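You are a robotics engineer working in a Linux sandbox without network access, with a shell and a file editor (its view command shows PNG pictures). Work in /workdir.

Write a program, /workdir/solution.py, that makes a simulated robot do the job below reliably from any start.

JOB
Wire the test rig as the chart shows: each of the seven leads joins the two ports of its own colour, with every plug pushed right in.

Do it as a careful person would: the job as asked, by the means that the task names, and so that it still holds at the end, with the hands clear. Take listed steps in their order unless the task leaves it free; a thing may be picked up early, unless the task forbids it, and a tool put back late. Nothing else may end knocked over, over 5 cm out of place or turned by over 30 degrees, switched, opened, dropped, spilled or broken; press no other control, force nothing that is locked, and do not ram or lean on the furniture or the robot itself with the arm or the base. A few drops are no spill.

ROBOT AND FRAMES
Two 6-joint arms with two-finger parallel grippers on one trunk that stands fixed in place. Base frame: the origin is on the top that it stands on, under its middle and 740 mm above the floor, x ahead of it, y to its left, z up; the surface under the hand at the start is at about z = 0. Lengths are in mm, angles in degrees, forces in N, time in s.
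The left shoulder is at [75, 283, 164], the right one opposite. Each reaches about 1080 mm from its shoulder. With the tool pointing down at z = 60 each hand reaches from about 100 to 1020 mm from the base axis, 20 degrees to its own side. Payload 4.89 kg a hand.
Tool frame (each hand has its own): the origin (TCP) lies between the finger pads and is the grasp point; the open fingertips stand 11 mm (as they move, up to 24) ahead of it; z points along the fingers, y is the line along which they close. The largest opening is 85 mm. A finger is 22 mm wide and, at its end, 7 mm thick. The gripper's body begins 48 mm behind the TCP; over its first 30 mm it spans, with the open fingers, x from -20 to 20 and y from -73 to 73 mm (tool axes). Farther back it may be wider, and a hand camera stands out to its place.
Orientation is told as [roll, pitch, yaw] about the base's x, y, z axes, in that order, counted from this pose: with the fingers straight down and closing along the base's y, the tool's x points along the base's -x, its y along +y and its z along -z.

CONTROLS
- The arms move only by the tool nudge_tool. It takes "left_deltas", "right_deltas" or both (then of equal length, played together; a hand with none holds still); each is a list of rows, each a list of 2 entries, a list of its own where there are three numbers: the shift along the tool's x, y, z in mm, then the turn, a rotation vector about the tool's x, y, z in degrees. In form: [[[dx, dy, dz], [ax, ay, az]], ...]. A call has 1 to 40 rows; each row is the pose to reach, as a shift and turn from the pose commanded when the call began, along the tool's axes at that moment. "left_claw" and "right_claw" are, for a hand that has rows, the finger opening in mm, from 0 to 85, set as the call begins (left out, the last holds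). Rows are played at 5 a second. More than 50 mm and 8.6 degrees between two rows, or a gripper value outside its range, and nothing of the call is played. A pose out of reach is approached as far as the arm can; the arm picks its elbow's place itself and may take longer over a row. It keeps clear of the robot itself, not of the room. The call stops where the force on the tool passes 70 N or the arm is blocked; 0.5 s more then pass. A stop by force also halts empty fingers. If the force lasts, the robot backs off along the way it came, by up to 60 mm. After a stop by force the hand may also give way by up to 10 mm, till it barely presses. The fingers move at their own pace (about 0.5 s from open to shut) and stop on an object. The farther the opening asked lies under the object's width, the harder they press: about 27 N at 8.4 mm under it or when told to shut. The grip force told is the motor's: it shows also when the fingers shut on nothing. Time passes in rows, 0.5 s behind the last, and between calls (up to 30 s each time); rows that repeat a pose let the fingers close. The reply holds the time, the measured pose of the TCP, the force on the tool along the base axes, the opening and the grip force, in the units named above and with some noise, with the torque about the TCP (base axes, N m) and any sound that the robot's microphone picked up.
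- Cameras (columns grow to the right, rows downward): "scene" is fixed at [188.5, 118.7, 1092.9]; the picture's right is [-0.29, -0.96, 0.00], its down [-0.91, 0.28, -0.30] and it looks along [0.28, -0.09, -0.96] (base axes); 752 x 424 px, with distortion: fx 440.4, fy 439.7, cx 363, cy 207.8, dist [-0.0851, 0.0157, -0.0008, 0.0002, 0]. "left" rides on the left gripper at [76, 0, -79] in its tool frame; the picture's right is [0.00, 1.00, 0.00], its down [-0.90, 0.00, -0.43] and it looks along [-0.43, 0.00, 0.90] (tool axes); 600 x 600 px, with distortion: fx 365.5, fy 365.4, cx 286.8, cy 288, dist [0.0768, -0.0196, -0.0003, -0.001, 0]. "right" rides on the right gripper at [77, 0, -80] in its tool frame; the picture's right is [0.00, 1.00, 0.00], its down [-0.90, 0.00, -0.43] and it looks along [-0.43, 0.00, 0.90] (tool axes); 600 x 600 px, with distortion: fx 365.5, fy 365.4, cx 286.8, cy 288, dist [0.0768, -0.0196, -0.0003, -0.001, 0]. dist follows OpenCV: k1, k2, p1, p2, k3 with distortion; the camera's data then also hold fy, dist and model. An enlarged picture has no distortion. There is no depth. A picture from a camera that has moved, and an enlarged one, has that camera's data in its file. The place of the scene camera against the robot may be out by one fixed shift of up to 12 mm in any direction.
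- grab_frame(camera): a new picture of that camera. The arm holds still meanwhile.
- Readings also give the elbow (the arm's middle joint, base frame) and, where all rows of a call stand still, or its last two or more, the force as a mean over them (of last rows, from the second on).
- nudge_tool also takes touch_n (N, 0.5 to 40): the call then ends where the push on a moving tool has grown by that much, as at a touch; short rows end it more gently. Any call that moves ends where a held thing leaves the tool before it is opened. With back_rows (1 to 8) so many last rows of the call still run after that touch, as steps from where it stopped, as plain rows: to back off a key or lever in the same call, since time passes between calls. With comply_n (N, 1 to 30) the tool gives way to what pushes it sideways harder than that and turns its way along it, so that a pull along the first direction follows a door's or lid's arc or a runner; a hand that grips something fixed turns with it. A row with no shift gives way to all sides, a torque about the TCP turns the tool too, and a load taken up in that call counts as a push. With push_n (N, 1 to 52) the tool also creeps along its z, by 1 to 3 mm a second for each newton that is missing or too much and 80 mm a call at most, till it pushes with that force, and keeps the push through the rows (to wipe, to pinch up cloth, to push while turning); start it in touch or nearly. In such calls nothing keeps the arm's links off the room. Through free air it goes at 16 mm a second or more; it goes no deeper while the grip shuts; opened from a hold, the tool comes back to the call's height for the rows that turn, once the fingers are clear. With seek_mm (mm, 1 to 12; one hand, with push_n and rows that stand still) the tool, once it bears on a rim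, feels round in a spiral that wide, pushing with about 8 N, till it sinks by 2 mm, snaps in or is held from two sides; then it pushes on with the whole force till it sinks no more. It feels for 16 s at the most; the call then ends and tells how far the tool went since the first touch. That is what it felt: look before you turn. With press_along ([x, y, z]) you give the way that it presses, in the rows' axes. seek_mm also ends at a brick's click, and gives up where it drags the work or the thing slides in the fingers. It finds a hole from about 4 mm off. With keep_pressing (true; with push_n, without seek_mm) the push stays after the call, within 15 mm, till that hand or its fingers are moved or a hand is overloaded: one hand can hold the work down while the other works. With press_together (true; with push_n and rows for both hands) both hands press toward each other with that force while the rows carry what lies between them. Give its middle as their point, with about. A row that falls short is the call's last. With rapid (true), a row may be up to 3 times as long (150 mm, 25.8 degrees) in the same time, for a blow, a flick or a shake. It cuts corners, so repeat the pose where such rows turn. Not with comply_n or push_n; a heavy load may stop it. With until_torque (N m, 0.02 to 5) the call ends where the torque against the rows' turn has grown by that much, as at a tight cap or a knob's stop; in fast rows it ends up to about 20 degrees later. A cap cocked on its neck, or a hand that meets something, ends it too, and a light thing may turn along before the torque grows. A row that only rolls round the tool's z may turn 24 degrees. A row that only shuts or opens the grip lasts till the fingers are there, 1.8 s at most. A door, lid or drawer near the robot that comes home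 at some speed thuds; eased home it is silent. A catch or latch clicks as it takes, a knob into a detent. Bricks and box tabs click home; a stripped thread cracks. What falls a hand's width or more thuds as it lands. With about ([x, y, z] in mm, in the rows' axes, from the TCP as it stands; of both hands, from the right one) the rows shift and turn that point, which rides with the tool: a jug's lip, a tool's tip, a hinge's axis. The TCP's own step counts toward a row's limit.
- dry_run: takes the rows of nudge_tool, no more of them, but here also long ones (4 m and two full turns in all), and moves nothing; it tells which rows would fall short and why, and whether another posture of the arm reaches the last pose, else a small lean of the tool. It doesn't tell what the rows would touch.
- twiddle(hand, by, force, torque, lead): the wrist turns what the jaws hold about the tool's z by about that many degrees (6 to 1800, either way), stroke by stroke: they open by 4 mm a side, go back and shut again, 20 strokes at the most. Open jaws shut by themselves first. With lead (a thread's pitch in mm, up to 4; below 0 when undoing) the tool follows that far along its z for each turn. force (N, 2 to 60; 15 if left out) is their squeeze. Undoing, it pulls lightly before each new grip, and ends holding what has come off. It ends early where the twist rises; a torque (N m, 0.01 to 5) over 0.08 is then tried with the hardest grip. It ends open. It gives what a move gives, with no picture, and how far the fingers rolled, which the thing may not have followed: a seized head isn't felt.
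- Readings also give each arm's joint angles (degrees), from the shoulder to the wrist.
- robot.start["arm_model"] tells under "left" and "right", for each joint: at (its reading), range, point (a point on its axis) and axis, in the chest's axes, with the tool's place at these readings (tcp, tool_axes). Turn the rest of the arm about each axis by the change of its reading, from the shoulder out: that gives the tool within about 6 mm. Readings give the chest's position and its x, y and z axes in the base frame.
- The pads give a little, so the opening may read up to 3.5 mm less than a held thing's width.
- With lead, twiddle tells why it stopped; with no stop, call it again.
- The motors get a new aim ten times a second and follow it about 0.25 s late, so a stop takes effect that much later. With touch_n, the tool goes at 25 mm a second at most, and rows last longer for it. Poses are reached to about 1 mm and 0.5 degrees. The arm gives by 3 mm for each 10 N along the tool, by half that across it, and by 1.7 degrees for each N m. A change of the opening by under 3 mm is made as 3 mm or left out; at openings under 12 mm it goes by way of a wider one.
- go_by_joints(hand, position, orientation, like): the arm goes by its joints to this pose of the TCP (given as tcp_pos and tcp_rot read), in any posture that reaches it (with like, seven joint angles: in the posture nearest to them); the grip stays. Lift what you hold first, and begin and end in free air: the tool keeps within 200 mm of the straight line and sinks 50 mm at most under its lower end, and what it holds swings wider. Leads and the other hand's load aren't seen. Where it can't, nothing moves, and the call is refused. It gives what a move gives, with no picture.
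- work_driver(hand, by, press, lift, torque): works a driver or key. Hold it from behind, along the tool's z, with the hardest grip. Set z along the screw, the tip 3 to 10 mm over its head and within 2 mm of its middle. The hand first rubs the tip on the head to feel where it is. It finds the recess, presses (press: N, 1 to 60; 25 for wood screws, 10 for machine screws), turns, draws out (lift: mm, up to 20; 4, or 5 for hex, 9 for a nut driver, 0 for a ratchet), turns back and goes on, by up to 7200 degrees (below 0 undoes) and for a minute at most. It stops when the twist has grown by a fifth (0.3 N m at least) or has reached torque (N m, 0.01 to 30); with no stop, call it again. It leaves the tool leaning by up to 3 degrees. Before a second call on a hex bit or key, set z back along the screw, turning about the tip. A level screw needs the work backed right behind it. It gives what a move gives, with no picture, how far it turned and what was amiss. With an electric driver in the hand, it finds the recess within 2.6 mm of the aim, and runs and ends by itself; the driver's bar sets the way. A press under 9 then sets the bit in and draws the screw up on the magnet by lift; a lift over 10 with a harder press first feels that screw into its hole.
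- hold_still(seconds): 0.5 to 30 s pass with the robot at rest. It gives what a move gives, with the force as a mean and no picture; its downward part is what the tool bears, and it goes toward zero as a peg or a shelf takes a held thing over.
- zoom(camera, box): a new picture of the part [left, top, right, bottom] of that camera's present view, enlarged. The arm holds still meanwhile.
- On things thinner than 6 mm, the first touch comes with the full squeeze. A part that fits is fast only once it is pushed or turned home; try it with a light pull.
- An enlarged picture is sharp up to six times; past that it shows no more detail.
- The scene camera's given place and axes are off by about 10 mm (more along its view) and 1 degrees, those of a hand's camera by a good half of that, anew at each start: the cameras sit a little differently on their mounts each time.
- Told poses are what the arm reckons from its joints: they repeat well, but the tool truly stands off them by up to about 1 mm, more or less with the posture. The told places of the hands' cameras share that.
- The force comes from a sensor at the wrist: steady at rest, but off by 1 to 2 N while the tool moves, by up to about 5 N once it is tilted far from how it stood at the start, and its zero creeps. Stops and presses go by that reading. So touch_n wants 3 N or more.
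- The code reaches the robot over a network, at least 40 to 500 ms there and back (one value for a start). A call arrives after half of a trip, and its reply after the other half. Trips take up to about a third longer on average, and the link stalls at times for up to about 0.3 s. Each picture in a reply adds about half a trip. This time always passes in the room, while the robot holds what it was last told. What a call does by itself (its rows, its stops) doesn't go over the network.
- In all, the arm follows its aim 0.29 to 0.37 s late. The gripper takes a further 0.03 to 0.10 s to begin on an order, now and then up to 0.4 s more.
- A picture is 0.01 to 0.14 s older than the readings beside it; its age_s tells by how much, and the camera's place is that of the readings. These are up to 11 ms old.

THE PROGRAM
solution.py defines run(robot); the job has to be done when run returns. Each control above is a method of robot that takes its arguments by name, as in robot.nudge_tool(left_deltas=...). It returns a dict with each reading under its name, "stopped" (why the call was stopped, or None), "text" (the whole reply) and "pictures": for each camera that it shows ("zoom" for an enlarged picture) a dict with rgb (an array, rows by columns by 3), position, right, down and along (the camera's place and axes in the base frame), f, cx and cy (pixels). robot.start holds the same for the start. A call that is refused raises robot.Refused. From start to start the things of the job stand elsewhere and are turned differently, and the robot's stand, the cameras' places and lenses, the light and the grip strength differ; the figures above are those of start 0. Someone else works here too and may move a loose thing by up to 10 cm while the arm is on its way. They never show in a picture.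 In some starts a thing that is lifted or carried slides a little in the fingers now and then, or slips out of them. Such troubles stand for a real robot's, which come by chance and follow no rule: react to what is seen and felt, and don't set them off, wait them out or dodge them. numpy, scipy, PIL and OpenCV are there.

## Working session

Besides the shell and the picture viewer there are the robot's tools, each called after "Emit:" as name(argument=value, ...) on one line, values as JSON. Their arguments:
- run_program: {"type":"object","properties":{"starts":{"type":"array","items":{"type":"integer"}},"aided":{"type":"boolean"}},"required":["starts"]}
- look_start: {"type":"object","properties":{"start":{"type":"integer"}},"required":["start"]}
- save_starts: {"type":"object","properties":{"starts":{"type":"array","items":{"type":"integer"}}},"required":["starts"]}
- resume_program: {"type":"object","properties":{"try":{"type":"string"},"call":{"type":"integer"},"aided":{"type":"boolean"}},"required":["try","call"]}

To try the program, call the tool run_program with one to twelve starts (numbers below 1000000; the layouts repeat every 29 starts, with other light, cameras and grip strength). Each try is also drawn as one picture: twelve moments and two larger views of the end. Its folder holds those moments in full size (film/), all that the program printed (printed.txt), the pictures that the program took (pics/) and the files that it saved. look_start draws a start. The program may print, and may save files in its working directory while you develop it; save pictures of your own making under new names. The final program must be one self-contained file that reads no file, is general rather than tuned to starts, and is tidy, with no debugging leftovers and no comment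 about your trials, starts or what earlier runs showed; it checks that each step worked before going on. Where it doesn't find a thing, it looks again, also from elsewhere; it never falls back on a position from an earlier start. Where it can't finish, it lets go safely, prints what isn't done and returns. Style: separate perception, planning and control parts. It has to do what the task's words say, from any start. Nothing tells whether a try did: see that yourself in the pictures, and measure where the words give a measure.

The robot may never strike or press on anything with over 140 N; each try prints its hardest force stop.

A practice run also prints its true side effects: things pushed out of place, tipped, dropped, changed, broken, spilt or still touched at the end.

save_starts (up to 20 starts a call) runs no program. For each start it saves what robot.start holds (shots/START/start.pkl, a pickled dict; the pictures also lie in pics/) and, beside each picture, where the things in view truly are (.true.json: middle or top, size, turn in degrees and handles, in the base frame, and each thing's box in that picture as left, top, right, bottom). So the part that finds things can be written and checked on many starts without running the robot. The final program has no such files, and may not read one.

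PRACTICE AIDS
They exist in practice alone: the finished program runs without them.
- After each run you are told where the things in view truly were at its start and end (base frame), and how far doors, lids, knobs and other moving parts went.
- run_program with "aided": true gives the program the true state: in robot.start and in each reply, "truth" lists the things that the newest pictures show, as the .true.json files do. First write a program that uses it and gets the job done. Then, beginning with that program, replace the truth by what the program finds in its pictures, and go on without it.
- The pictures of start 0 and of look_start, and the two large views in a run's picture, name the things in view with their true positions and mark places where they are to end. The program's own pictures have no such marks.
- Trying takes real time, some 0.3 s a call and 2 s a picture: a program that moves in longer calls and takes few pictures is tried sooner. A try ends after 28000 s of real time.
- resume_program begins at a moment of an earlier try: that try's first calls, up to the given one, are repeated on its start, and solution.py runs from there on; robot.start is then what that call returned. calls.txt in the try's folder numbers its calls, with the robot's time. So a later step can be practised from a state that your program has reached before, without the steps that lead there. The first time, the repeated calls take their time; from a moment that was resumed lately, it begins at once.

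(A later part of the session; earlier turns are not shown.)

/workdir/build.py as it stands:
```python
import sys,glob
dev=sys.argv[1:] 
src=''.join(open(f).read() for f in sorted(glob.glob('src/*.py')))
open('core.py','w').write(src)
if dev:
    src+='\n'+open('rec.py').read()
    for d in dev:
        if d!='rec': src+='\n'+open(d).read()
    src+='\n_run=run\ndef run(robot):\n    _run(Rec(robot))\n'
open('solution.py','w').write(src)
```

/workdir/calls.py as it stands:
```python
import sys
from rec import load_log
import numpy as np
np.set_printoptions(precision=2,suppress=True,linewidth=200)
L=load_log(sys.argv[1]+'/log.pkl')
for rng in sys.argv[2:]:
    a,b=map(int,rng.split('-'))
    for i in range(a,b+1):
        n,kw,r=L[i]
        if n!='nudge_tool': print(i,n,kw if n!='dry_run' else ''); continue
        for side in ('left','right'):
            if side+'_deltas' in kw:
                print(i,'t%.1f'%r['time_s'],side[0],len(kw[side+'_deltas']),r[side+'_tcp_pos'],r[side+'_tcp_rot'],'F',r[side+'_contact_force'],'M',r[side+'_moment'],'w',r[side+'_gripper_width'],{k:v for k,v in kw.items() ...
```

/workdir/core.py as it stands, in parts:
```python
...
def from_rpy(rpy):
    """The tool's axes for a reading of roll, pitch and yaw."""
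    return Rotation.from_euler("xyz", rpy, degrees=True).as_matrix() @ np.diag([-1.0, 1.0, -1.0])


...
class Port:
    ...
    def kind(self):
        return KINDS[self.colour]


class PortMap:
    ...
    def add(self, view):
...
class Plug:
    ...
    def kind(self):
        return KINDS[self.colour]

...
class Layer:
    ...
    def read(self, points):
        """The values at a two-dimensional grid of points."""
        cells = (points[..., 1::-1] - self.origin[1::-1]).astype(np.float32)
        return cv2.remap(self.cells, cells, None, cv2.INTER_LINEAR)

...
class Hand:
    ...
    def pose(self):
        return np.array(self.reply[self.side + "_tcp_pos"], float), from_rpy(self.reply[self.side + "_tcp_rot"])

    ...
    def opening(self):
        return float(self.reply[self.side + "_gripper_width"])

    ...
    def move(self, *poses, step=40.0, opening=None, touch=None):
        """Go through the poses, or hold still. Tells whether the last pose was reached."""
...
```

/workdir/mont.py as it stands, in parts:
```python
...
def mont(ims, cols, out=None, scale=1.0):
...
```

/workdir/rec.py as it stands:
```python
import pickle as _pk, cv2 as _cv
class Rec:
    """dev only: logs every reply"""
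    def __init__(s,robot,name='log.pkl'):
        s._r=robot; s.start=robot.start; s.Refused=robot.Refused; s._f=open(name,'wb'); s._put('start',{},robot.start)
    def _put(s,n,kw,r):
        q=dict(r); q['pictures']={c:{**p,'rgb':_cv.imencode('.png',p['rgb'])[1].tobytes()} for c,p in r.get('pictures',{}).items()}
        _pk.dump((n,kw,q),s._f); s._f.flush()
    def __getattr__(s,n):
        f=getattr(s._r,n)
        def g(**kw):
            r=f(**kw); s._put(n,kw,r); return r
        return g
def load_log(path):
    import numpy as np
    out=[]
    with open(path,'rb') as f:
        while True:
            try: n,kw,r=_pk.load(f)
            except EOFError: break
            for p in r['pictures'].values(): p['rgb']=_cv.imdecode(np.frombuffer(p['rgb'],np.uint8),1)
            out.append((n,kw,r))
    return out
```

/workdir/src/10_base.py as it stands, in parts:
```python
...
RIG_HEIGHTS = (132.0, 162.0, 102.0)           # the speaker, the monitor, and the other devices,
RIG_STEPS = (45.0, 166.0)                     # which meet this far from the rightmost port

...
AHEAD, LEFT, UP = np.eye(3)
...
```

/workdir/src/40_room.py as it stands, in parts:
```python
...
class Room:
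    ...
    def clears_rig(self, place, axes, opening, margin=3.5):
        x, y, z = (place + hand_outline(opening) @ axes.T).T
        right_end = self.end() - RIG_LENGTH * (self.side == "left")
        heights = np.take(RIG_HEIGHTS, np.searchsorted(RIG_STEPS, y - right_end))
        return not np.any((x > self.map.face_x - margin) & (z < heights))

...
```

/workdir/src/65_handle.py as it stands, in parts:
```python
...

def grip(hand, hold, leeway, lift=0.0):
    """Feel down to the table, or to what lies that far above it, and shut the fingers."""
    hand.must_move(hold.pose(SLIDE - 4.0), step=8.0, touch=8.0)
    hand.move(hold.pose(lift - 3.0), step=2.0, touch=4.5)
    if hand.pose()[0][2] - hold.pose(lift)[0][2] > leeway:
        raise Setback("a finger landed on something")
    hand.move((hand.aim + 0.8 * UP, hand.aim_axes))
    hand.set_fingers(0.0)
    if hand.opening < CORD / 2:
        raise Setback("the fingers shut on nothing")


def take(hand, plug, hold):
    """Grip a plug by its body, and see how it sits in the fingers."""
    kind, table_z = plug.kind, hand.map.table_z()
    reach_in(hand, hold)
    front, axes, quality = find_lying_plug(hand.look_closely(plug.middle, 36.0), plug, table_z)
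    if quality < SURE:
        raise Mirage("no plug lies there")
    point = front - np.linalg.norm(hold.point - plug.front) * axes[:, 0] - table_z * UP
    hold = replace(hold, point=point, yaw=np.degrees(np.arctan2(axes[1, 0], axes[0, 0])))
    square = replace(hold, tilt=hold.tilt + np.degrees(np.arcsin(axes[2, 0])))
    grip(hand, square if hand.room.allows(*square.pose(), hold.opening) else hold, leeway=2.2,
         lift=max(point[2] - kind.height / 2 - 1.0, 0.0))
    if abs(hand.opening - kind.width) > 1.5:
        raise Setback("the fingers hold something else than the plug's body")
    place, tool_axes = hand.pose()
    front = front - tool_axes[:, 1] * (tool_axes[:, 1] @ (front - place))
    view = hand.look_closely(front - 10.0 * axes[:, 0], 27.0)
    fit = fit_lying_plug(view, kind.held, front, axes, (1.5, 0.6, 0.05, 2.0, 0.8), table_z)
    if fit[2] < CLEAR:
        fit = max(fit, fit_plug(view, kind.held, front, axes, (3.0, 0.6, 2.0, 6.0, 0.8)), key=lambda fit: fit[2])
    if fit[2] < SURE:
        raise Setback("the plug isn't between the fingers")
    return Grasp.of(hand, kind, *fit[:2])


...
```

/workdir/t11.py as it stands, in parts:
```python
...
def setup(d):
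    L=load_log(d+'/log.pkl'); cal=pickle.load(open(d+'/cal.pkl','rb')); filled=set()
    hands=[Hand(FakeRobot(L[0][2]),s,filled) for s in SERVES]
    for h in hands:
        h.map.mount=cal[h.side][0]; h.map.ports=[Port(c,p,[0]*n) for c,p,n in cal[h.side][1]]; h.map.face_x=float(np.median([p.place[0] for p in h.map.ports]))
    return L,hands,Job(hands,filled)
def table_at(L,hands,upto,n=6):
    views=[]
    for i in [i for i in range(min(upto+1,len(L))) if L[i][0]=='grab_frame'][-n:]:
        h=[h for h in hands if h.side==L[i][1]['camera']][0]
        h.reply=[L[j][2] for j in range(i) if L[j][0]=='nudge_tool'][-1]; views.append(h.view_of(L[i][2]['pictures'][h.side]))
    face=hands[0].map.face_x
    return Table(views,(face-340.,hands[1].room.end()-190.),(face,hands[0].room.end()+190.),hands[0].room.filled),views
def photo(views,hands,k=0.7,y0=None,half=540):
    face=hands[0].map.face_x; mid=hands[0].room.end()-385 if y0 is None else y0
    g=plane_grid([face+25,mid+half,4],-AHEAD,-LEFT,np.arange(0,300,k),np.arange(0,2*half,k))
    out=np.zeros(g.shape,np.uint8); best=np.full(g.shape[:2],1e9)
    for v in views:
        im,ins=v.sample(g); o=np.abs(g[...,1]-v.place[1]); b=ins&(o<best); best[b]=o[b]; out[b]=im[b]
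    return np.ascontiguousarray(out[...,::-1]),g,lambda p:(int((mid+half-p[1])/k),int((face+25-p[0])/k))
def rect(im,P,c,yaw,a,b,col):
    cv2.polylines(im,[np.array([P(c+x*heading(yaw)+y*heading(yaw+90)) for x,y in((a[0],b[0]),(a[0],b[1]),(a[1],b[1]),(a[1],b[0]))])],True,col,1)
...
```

View /workdir/v/a.png

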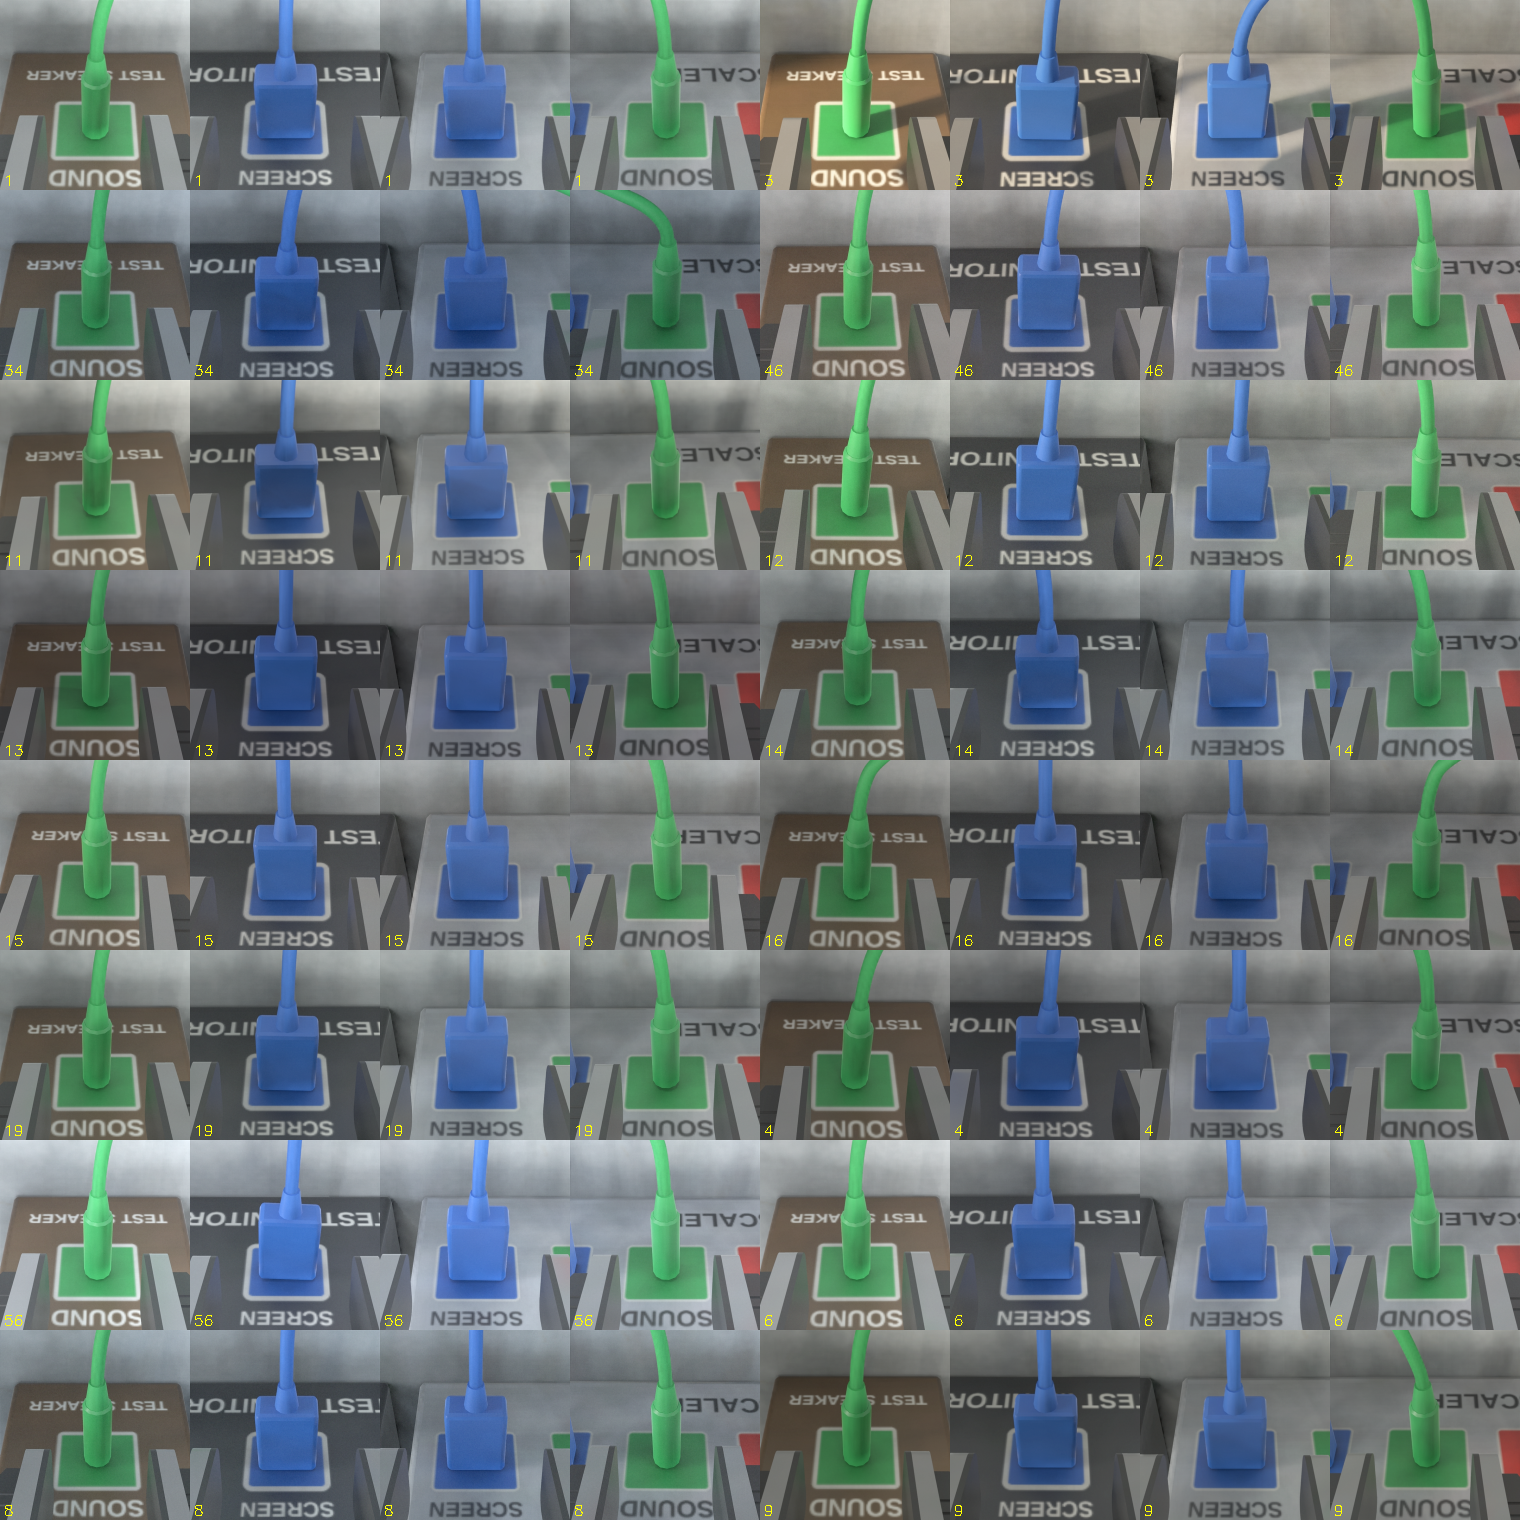

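```bash
cd /workdir && sed -n '/^ 443/,$p' runs/027_start16/notes.txt | grep -v ' port ' | cut -c1-150; echo; sed -n '/^ 488/,$p' runs/027_start56/notes.txt | grep -v ' port ' | cut -c1-150
```

```text
 443 STEP t712 blue [403.7  -6. ] yaw 62 sc 0.85 -> -136 tilt 12 open 30 cost 3.8 sb 19 entry [-19.8  -3. ]
 449   find [ 0.3 -0.2  0.3] [-12.   2.] q0.54
 453   grip z 0.6 w 20.0 tilt -0 31.9
 454   fit [-0.3  0.3 -0.1] [-12.8  -0.2] q0.57
 458  ! look_again the plug has slipped
 463  ! plug_in the plug has slipped
 472 STEP t778 purple [411.8 289.7] yaw -59 sc 0.89 -> 223 tilt 12 open 26 cost 2.0 sb 19 entry [ 3.1 -5.1]
 477   find [-0.5  0.4 -0.5] [-12.8  -1.2] q0.47
 481   grip z 0.9 w 16.0 tilt -1 31.9
 482   fit [-0.1  0.6 -0. ] [-12.7   0.7] q0.54
 489   again 0.49 [ 0.7 -0.1  3.5] [9.3 0.4] 0.49 
 491   SEEK [-0.5  0.4 -0.7] stopped in row 3 (left hand): it sank and bears again, or is held from two sides; the commanded pose is now the measured 
 492  ! start_in the pin doesn't find the hole
 497  ! plug_in the pin doesn't find the hole
 506 STEP t852 purple [416.2 286.9] yaw -53 sc 0.91 -> 223 tilt 12 open 26 cost 14.9 sb 16 entry [ 3.6 -4.8]
 511   find [-0.4 -0.1 -0.5] [-10.3  -1.9] q0.46
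 515   grip z 0.9 w 16.0 tilt 2 31.8
 516   fit [-0.3  0.9 -0.1] [-10.4   0.4] q0.54
 523   again 0.49 [ 0.1 -0.9 -0. ] [2.6 0. ] 0.53 
 525   SEEK [-10.7   5.2   2.5] None
 526   start 3.2 [-20.5   8.1   4.8]
 529   push [20] over 2.1 ['snap'] 
 538 STEP t928 blue [383.3  -7.8] yaw 62 sc 0.85 -> -136 tilt 12 open 30 cost 16.6 sb 16 entry [-17.    2.2]
 544   find [0.5 0.4 0.4] [-5.5  1.5] q0.54
 548   grip z 0.8 w 20.0 tilt 7 31.6
 549   fit [0.  0.1 0. ] [-5.6  0. ] q0.58
 556  ! plug_in held like this, the plug leaves the hand no room at the port
 565 STEP t987 blue [362.6  -3.2] yaw 68 sc 0.84 -> -136 tilt 12 open 30 cost 17.2 sb 16 entry [-11.2   4.4]
 571   find [-0.6 -0.5  0.4] [-5.7  0.8] q0.59
 575   grip z 0.4 w 20.0 tilt 6 31.4
 576   fit [-0.2  0.4 -0. ] [-6.1  0. ] q0.63
 583  ! plug_in held like this, the plug leaves the hand no room at the port
 592 STEP t1046 blue [349.3   2.6] yaw 71 sc 0.84 ('SHIFT', array([-50., -30.,   0.])) tilt 0 open 30 cost 30.7 sb 4 entry [-11.5  -8.6]
 601   grip z 0.7 w 20.0 tilt 0 31.6
 615 STEP t1089 blue [291.6 -23.4] yaw 84 sc 0.83 -> -136 tilt 12 open 30 cost 1.6 sb 19 entry [-3.3  6.4]
 621   find [-1.  -0.8  0.4] [-0.6 -1.1] q0.52
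 625   grip z 0.8 w 20.0 tilt 11 32.0
 626   fit [-0.1  0.3 -0. ] [-1.1 -0.2] q0.60
 633  ! plug_in held like this, the plug leaves the hand no room at the port
 642 STEP t1150 blue [286.9 -15.4] yaw 87 sc 0.82 -> -136 tilt 12 open 30 cost 13.4 sb 19 entry [-4.   0.2]
 648   find [-1.1 -0.7  0.4] [-1.1 -0.4] q0.52
 652   grip z 0.6 w 20.0 tilt 11 32.1
 653   fit [-0.5  0.4 -0. ] [-1.3 -0.1] q0.59
 657   again 0.53 [ 0.5  0.3 -0.2] [1.7 0.2] 0.56 
 658   start 4.0 [-9.3 -0.8 -1.1]
 661   push [10] over 1.1 ['snap'] 

 488   SEEK [-1.2 -0.4 -1.4] stopped in row 3 (right hand): it sank and bears again, or is held from two sides; the commanded pose is now the measured
 489   start 3.3 [-12.5  -1.1   2.2]
 492   push [12] over -1.2 ['snap'] 
 501 STEP t779 red [ 432.1 -220.5] yaw -27 sc 0.86 ('SHIFT', array([-50.,   0.,   0.])) tilt 0 open 17 cost 49.2 sb 154 entry [-2.9  6.6]
 510   grip z 1.2 w 2.8 tilt 0 29.3
 523 STEP t818 red [ 379.7 -151.1] yaw 16 sc 0.88 ('SHIFT', array([-50., -50.,   0.])) tilt 0 open 15 cost 32.6 sb 4 entry [-3.3 11.5]
 532   grip z 7.1 w 10.0 tilt 0 29.7
 533  ! shift_plug stopped in row 6 (right hand): the held thing left the tool; the commanded pose is now the
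 544 STEP t852 red [ 381.2 -140.3] yaw 20 sc 0.90 ('SHIFT', array([-50., -60.,   0.])) tilt 0 open 15 cost 34.8 sb 4 entry [-4.1 11.3]
 553   grip z 9.0 w 7.2 tilt 0 27.8
 554  ! shift_plug stopped in row 4 (right hand): the held thing left the tool; the commanded pose is now the
 565 STEP t885 blue [ 379.4 -171.2] yaw -14 sc 0.86 ('SHIFT', array([-40.,  30.,   0.])) tilt 0 open 17 cost 44.5 sb 108 entry [-2.  -6.9]
 574   grip z 1.3 w 3.2 tilt 0 29.6
 587 STEP t920 red [ 412.1 -140.9] yaw 19 sc 0.90 ('SHIFT', array([-70., -50.,   0.])) tilt 0 open 15 cost 32.2 sb 4 entry [-4.  11.3]
 596   grip z 1.3 w 11.2 tilt 0 29.7
 610 STEP t964 red [ 368.9 -200.4] yaw -11 sc 0.88 ('SHIFT', array([10., 30.,  0.])) tilt 0 open 15 cost 31.7 sb 4 entry [1.6 7.8]
 619   grip z 6.8 w 10.0 tilt 0 30.5
 633 STEP t1004 red [ 381.8 -173.1] yaw -2 sc 0.89 ('SHIFT', array([20., 20.,  0.])) tilt 0 open 15 cost 38.5 sb 4 entry [12.2  7.6]
 642   grip z 5.6 w 10.8 tilt 0 30.3
 656 STEP t1046 red [ 406.  -157.3] yaw -0 sc 0.89 ('SHIFT', array([-70., -40.,   0.])) tilt 0 open 15 cost 38.1 sb 4 entry [ 0.1 12. ]
 665  ! grip the fingers shut on nothing
 665  ! shift_plug the fingers shut on nothing
 676 STEP t1079 blue [ 396.7 -186.4] yaw -32 sc 0.86 ('SHIFT', array([-60., -20.,   0.])) tilt 0 open 24 cost 41.4 sb 4 entry [-21.6  -0.6]
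 685   grip z 1.2 w 20.0 tilt 0 29.8
 699 STEP t1121 blue [ 339.4 -202. ] yaw -1 sc 0.91 -> -237 tilt 12 open 30 cost 0.5 sb 19 entry [0. 0.]
 705   find [ 1.  -0.6  0.5] [-1.1 -0.8] q0.53
 709   grip z 0.7 w 20.0 tilt 11 30.3
 710   fit [ 0.6 -0.2  0. ] [-1.4  0.2] q0.59
 714   again 0.59 [-0.2  0.  -0.3] [-0.1 -0.1] 0.6 
 715   start 3.9 [-11.2   0.5   1.5]
 718   push [13] over 0.2 ['snap'] 
 727 STEP t1168 red [ 326.7 -286.5] yaw -82 sc 0.85 ('SHIFT', array([-80.,  20.,   0.])) tilt 0 open 17 cost 48.0 sb 74 entry [-23.7  12.8]
 736   grip z 1.2 w 2.4 tilt 0 30.2
 749 STEP t1207 red [ 256.1 -260. ] yaw -85 sc 0.82 -> -153 tilt 12 open 15 cost 39.6 sb 28 entry [-12.  -1.]
 755   find [3.2 2.  4.1] [7.4 0.4] q0.61
 759   grip z 1.5 w 11.6 tilt 19 29.6
 760   fit [ 1.2  0.  -0.1] [7.4 0.4] q0.70
 764   again 0.68 [-1.4 -0.3  0.7] [-0.4  0. ] 0.69 
 765   start 4.8 [-5.9  0.2 -0.1]
 770   push [17, 20, 17] over 2.5 [] NOSNAP
 780   push [17, 18] over 1.2 ['snap'] 
```

```bash
cd /workdir && cat t12.py; sed -n '/^ 2[45].*STEP/,/^ 307/p' runs/027_start14/notes.txt | cut -c1-150;  sed -n '/^ 5[45].*STEP/,/^ 66/p' runs/027_start14/notes.txt | cut -c1-150; grep -B3 -A3 '!' runs/027_start{9,11}/notes.txt -h | cut -c1-150
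```

```text
import sys
from t11 import *
from t7 import overlay,ang
def zoom_at(L,hands,i):
    h=[h for h in hands if h.side==L[i][1]['camera']][0]
    h.reply=[L[j][2] for j in range(i) if L[j][0]=='nudge_tool'][-1]
    return h,h.view_of(L[i][2]['pictures']['zoom'])
if __name__=='__main__':
    L,hands,job=setup(sys.argv[1]); ims=[]
    for i in map(int,sys.argv[2:]):
        h,v=zoom_at(L,hands,i); ims.append((255*(v.rgb[...,::-1]/255.)**0.7).astype(np.uint8))
    mont(ims,3,'v/a.png')
 253 STEP t372 purple [363.8 321.2] yaw 32 sc 0.93 -> 173 tilt 12 open 26 cost 0.5 sb 19 entry [0. 0.]
 258   find [ 0.4  0.1 -0.4] [-1.8  0.2] q0.47
 262   grip z 1.1 w 16.1 tilt 10 31.8
 263   fit [-0.1  0.9 -0. ] [-1.4 -0.1] q0.53
 264  ! plug_in stopped in row 9 (left hand): the held thing left the tool; the commanded pose is now the 
 275 STEP t412 green [ 306.4 -204.8] yaw 57 sc 0.90 -> -143 tilt 8 open 19 cost 1.6 sb 19 entry [0. 0.]
 281   find [ 1.3 -1.   0.1] [-0.8 -0.8] q0.55
 285   grip z 1.1 w 9.6 tilt 7 32.2
 286   fit [ 0.3 -0.   0. ] [-0.6 -0.1] q0.64
 293   again 0.63 [-0.7 -0.2  0.8] [-0.3 -0. ] 0.64 
 294   start 5.0 [-6.3 -0.7  1.5]
 298   push [18, 17] over 1.8 ['snap'] 
 307 STEP t468 red [416.6 -48.1] yaw -6 sc 0.92 -> 49 tilt 12 open 21 cost 0.5 sb 19 entry [0. 0.]
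 545 STEP t858 black [404.1 162.3] yaw -8 sc 0.79 -> 215 tilt 12 open 14 cost 22.5 sb 28 entry [ -1.7 -11.9]
 550   find [ 1.   0.8 -0.4] [-1.5  2.3] q0.56
 554   grip z 1.4 w 9.9 tilt 10 32.1
 555   fit [-0.2 -0.1 -0. ] [-1.  -0.6] q0.58
 559   again 0.64 [ 0.2  0.1 -0.2] [0.3 0. ] 0.64 
 560   start 3.8 [-9.7 -1.5  2. ]
 563   push [12] over -0.6 ['snap'] 
 572 STEP t902 black [434.8 161.1] yaw -22 sc 0.75 ('SHIFT', array([-70., -40.,   0.])) tilt 0 open 17 cost 39.7 sb 58 entry [ -7.6 -14.1]
 580  ! grip the fingers shut on nothing
 580  ! shift_plug the fingers shut on nothing
 591 STEP t931 black [435.3 165.1] yaw -33 sc 0.70 ('SHIFT', array([-70., -40.,   0.])) tilt 10 open 17 cost 42.3 sb 58 entry [-13.8 -10.1]
 599  ! grip the fingers shut on nothing
 599  ! shift_plug the fingers shut on nothing
 610 STEP t960 black [439.6 164.3] yaw -34 sc 0.66 ('SHIFT', array([-80., -20.,   0.])) tilt 10 open 17 cost 50.8 sb 58 entry [-16.8 -12.4]
 618   grip z 1.3 w 3.1 tilt 10 31.7
 631 STEP t997 black [336.4 113.3] yaw -80 sc 0.85 -> 299 tilt 12 open 20 cost 6.1 sb 25 entry [-18.8  15.1]
 636   find [ 1.1 -1.5 -0.4] [-1.3 -1.6] q0.63
 640   grip z 1.2 w 9.9 tilt 11 31.7
 641   fit [-0.5 -0.5 -0. ] [-0.8  0.2] q0.60
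 645   again 0.65 [ 0.3  1.1 -0.6] [ 0.4 -0.6] 0.66 
 646   start 3.8 [-7.5 -1.2  2.3]
 649   push [10] over 0.6 ['snap'] 
 652   port green -388 [-1.   0.   0.2] [-0.4 -0.4] q0.60
 654   port blue -281 [ 0.3  0.2 -0.2] [-0.9 -0.2] q0.61
 656   port blue -186 [ 1.1  0.3 -0.8] [0.9 0.2] q0.54
 658   port green -143 [-0.1 -0.1  0.1] [-0.8  0.6] q0.55
 660   port red -103 [-0.6  0.6  0.2] [ 0.6 -0.3] q0.61
 538   find [-0.1 -0.8  0.3] [-5.2 -0.3] q0.47
 542   grip z 1.0 w 20.0 tilt 7 26.0
 543   fit [-0.4  0.2 -0. ] [-4.6 -0.1] q0.50
 550  ! plug_in stopped in row 16 (right hand): the force on the tool changed by as much as was asked; the
 559 STEP t882 blue [295.7  29. ] yaw 75 sc 0.84 ('SHIFT', array([-80., -20.,   0.])) tilt 0 open 17 cost 49.2 sb 82 entry [30.9 -8.2]
 568   grip z 1.1 w 3.2 tilt 0 26.1
 581 STEP t922 blue [210.5  -8.7] yaw 90 sc 0.83 -> -136 tilt 12 open 30 cost 1.5 sb 19 entry [-0.  6.]
--
 388   find [-0.2 -3.7 -0.7] [-7.5 -4. ] q0.60
 392   grip z 1.0 w 10.4 tilt 5 33.8
 393   fit [-0.3 -0.6 -0. ] [-8.3 -0.1] q0.65
 400  ! plug_in stopped in row 14 (left hand): the force on the tool changed by as much as was asked; the 
 409 STEP t614 black [432.9 108.9] yaw -34 sc 0.87 -> 263 tilt 12 open 20 cost 13.1 sb 22 entry [0. 0.]
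 414   find [-0.2 -0.3 -0.7] [-8.  -0.5] q0.62
 418   grip z 1.1 w 10.0 tilt 4 34.1
```

```bash
cd /workdir && cat > t14.py <<'E'
# top views with the planned hold drawn, from notes: t14.py RUN:call ...
import re
from t12 import *
ims=[]; cache={}
for a in sys.argv[1:]:
    d,i=a.split(':'); i=int(i); d='runs/'+d
    if d not in cache: cache[d]=setup(d)
    L,hands,job=cache[d]
    line=[l for l in open(d+'/notes.txt') if l.split()[0]==str(i) and 'STEP' in l][0]
    x,y=map(float,re.search(r'\[(.*?)\]',line)[1].split())
    T,views=table_at(L,hands,i)
    im,g,P=photo(views,hands,0.6,y,120); im=(255*(im/255.)**0.8).astype(np.uint8)
    for j in range(i,i+14):
        n,kw,r=L[j]
        for s in ('left','right'):
            if n=='nudge_tool' and s+'_deltas' in kw and r[s+'_tcp_pos'][2]<36 and kw.get(s+'_claw') is None and kw.get('touch_n')==4.5:
                ax=from_rpy(r[s+'_tcp_rot']); c=np.array(r[s+'_tcp_pos'])+ax[:,2]*20; w=r[s+'_gripper_width']
                for sg in(-1,1): rect(im,P,c,r[s+'_tcp_rot'][2],(-11,11),(sg*w/2,sg*(w/2+7)),(255,255,0))
    cv2.putText(im,a[4:],(5,390),0,0.6,(0,255,255),1); ims.append(im[:400])
mont(ims,4,'v/a.png')
E
python3 t14.py 027_start14:572 027_start14:591 027_start6:507 027_start6:526 026_start34:444 026_start46:469 027_start56:523 027_start56:656
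```

```text
(no output)
```

View /workdir/v/a.png

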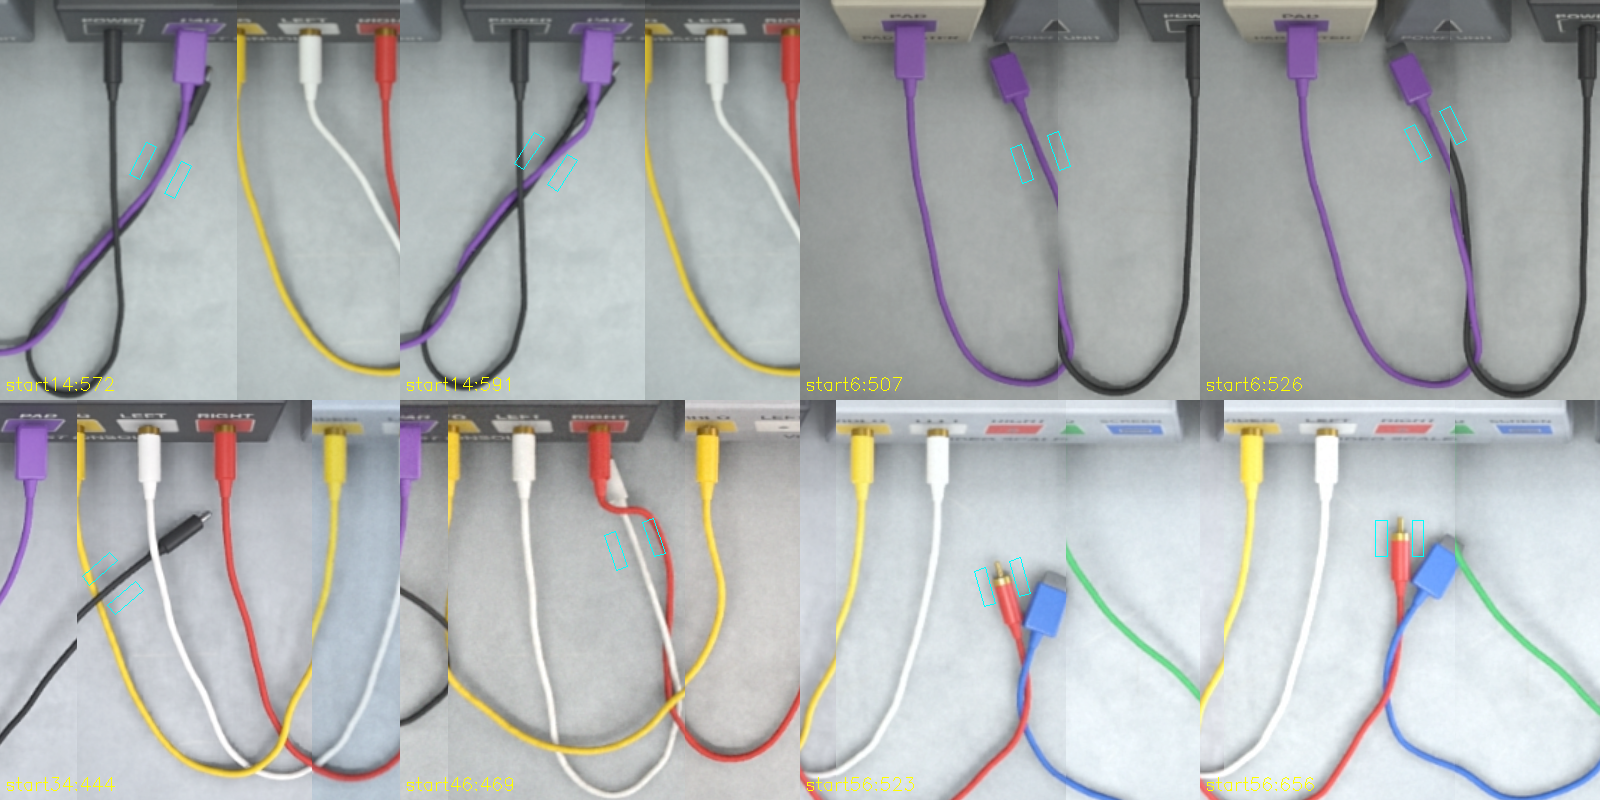

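```bash
cd /workdir && python3 calls.py runs/027_start6 512-517 531-535 | cut -c1-190;  python3 calls.py runs/027_start14 577-581 | cut -c1-190; python3 calls.py runs/026_start34 449-453 | cut -c1-190; python3 calls.py runs/027_start56 529-534 662-666| cut -c1-190; grep -h 'grip z' runs/02[67]*/notes.txt | awk '$6<6' | awk '{print $4,$6,$8}' | tr '\n' ';'
```

```text
512 t988.4 l 1 [389.5, 305.8, 37.1] [0.2, 0.0, 18.8] F [0.0, 0.3, 0.4] M [0.08, 0.05, 0.0] w 16.7 {'touch_n': 8.0}  
513 t991.5 l 9 [389.6, 305.8, 24.4] [0.1, 0.0, 18.8] F [0.1, 0.3, 0.4] M [0.04, 0.05, 0.02] w 16.7 {'touch_n': 4.5}  row 9 (left hand): the force on the tool changed 
514 t992.9 l 1 [389.5, 305.7, 25.4] [0.2, 0.0, 18.8] F [-0.5, -0.4, -0.4] M [0.1, 0.03, -0.01] w 16.7 {}  
515 t994.8 l 2 [389.5, 305.7, 25.4] [-0.1, -0.2, 19.1] F [0.2, -0.6, -0.1] M [0.1, 0.04, 0.0] w 0.0 {'left_claw': 0.0}  
516 t996.5 l 2 [389.5, 305.8, 25.5] [-0.1, -0.2, 19.1] F [0.1, 0.1, -0.1] M [0.1, 0.03, 0.02] w 13.7 {'left_claw': 14.0}  
517 t1001.2 l 6 [384.0, 305.9, 111.3] [-0.1, -0.2, 19.1] F [0.2, -0.8, -1.0] M [0.12, 0.05, -0.01] w 14.0 {'touch_n': 10.0}  
531 t1025.3 l 1 [400.4, 303.4, 38.8] [-0.1, -9.8, 26.5] F [-3.0, 2.7, 1.3] M [0.09, 0.01, 0.02] w 16.0 {'touch_n': 8.0}  
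532 t1028.1 l 9 [400.3, 302.6, 29.4] [0.0, -10.2, 26.4] F [-1.6, 0.3, 1.6] M [0.06, 0.0, -0.01] w 16.7 {'touch_n': 4.5}  row 9 (left hand): the force on the tool changed 
533 t1029.4 l 1 [400.3, 302.6, 29.4] [0.1, -10.2, 26.4] F [-1.5, 0.4, 1.4] M [0.03, 0.05, -0.01] w 16.7 {}  
534 t1031.2 l 2 [400.3, 302.6, 29.4] [0.1, -10.2, 26.4] F [0.0, -0.1, -0.1] M [0.02, 0.05, 0.0] w 0.0 {'left_claw': 0.0}  
535 t1033.0 l 2 [400.7, 302.7, 29.5] [0.0, -10.2, 26.4] F [-1.9, 1.0, 0.4] M [0.06, 0.02, -0.02] w 13.7 {'left_claw': 14.0}  
577 t911.7 l 1 [381.9, 185.0, 36.8] [0.1, 0.0, -28.5] F [-0.1, -0.6, 0.8] M [0.01, 0.05, 0.01] w 16.9 {'touch_n': 8.0}  
578 t914.2 l 8 [381.6, 184.8, 24.5] [0.1, 0.0, -28.5] F [0.0, -0.2, 1.4] M [-0.03, 0.06, 0.01] w 16.9 {'touch_n': 4.5}  row 8 (left hand): the force on the tool changed 
579 t915.2 l 1 [381.3, 184.6, 25.2] [0.1, 0.0, -28.5] F [-0.2, 0.2, 0.6] M [-0.06, 0.04, 0.01] w 16.9 {}  
580 t916.6 l 2 [382.3, 184.7, 25.2] [0.1, 0.0, -28.5] F [0.0, -0.1, 0.5] M [-0.01, 0.04, 0.01] w 0.0 {'left_claw': 0.0}  
581 t918.0 l 2 [382.3, 184.6, 25.2] [0.1, 0.0, -28.5] F [-0.3, -0.4, 0.6] M [-0.01, 0.01, 0.0] w 14.0 {'left_claw': 14.0}  
449 t713.5 l 1 [375.2, 66.6, 36.5] [0.0, 0.1, -48.9] F [0.5, 0.4, 0.5] M [0.0, 0.07, 0.02] w 16.6 {'touch_n': 8.0}  
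450 t715.9 l 8 [375.8, 66.8, 25.0] [0.0, 0.1, -48.9] F [0.2, 0.7, 0.5] M [-0.06, 0.04, 0.02] w 16.6 {'touch_n': 4.5}  row 8 (left hand): the force on the tool changed 
451 t716.9 l 1 [375.4, 66.5, 25.9] [0.0, 0.1, -48.9] F [0.3, 0.8, 0.4] M [-0.08, 0.08, 0.01] w 16.6 {}  
452 t722.9 l 2 [375.4, 66.6, 25.9] [-0.1, -0.2, -48.9] F [0.1, 0.2, 0.9] M [0.01, 0.03, 0.01] w 0.0 {'left_claw': 0.0}  
453 t724.7 l 2 [375.4, 66.6, 25.9] [-0.1, -0.2, -48.9] F [0.3, 0.3, 0.8] M [-0.01, 0.06, 0.0] w 14.1 {'left_claw': 14.0}  
529 t832.9 r 1 [376.2, -152.7, 37.0] [0.0, -0.1, 16.1] F [-0.1, 0.8, 0.4] M [-0.12, -0.05, 0.02] w 14.8 {'touch_n': 8.0}  
530 t835.0 r 8 [376.4, -152.5, 29.1] [0.0, -0.1, 16.1] F [0.1, 0.8, 0.3] M [-0.14, -0.02, 0.02] w 14.8 {'touch_n': 4.5}  row 7 (right hand): the force on the tool changed
531 t836.0 r 1 [376.7, -152.4, 30.1] [0.0, -0.1, 16.1] F [0.1, 0.6, 0.1] M [-0.11, -0.04, 0.02] w 14.8 {}  
532 t837.4 r 2 [376.4, -152.6, 31.1] [0.0, -0.1, 16.1] F [-1.0, 0.3, 2.3] M [-0.15, -0.09, 0.0] w 10.0 {'right_claw': 0.0}  
533 t839.5 r 10 [373.0, -140.9, 53.8] [0.0, -0.1, 16.1] F [-0.1, 0.4, -0.5] M [-0.08, -0.09, 0.0] w 0.0 {'touch_n': 7.0}  row 6 (right hand): the held thing left the tool;
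534 t840.8 r 2 [373.0, -140.8, 54.2] [0.0, -0.1, 16.1] F [0.0, 0.2, -0.5] M [-0.08, -0.07, 0.0] w 14.0 {'right_claw': 14.0}  
662 t1060.8 r 1 [402.5, -157.5, 37.3] [-0.1, -0.2, -0.3] F [-0.1, 0.5, -0.3] M [-0.09, -0.05, 0.01] w 14.8 {'touch_n': 8.0}  
663 t1063.0 r 9 [402.5, -157.1, 29.3] [-0.2, -0.3, -0.3] F [-1.3, 0.5, 1.1] M [-0.08, -0.16, 0.02] w 14.8 {'touch_n': 4.5}  row 7 (right hand): the force on the tool changed
664 t1064.0 r 1 [402.6, -157.3, 30.2] [-0.1, -0.3, -0.3] F [-1.1, 0.3, -0.5] M [-0.05, -0.19, 0.03] w 14.8 {}  
665 t1065.3 r 2 [403.0, -157.3, 34.8] [-0.1, -0.2, -0.3] F [-1.9, -1.0, 12.7] M [-0.02, 0.07, 0.02] w 0.0 {'right_claw': 0.0}  
666 t1066.5 r 2 [402.8, -157.5, 34.4] [-0.1, -0.2, -0.3] F [-0.8, -0.1, -0.2] M [0.0, -0.15, 0.03] w 14.0 {'right_claw': 14.0}  
1.8 3.1 0;3.4 3.2 20;0.5 2.8 0;0.8 3.2 0;0.9 3.2 0;1.3 3.2 0;1.2 3.1 0;1.3 3.1 10;0.5 3.2 0;1.2 2.8 0;1.3 3.2 0;1.2 2.4 0;1.5 3.2 0;1.3 3.2 0;3.2 3.2 20;3.8 3.6 20;1.6 2.8 20;1.1 3.2 0;
```

```bash
cd /workdir && python3 - <<'E'
def sub(p,a,b):
    s=open(p).read(); assert s.count(a)==1,(p,a,s.count(a)); open(p,'w').write(s.replace(a,b))
sub('src/10_base.py',"RIG_STEPS = (45.0, 166.0)                     #","RIG_STEPS = (49.5, 161.5)                     #")
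sub('src/40_room.py',"np.searchsorted(RIG_STEPS, y - right_end)","np.searchsorted(np.add(RIG_STEPS, [-margin, margin]), y - right_end)")
sub('src/65_handle.py','''def grip(hand, hold, leeway, lift=0.0):
    """Feel down to the table, or to what lies that far above it, and shut the fingers."""''','''def grip(hand, hold, leeway, lift=0.0, rise=0.0):
    """Feel down to the table, or to what lies that far above it, rise a little, and shut the fingers."""''')
sub('src/65_handle.py','''    hand.move((hand.aim + 0.8 * UP, hand.aim_axes))
''','''    hand.move((hand.aim + rise * UP, hand.aim_axes))
''')
sub('src/65_handle.py','''         lift=max(point[2] - kind.height / 2 - 1.0, 0.0))''','''         lift=max(point[2] - kind.height / 2 - 1.0, 0.0), rise=0.8)''')
E
python3 build.py rec dev.py
```

```text
(no output)
```

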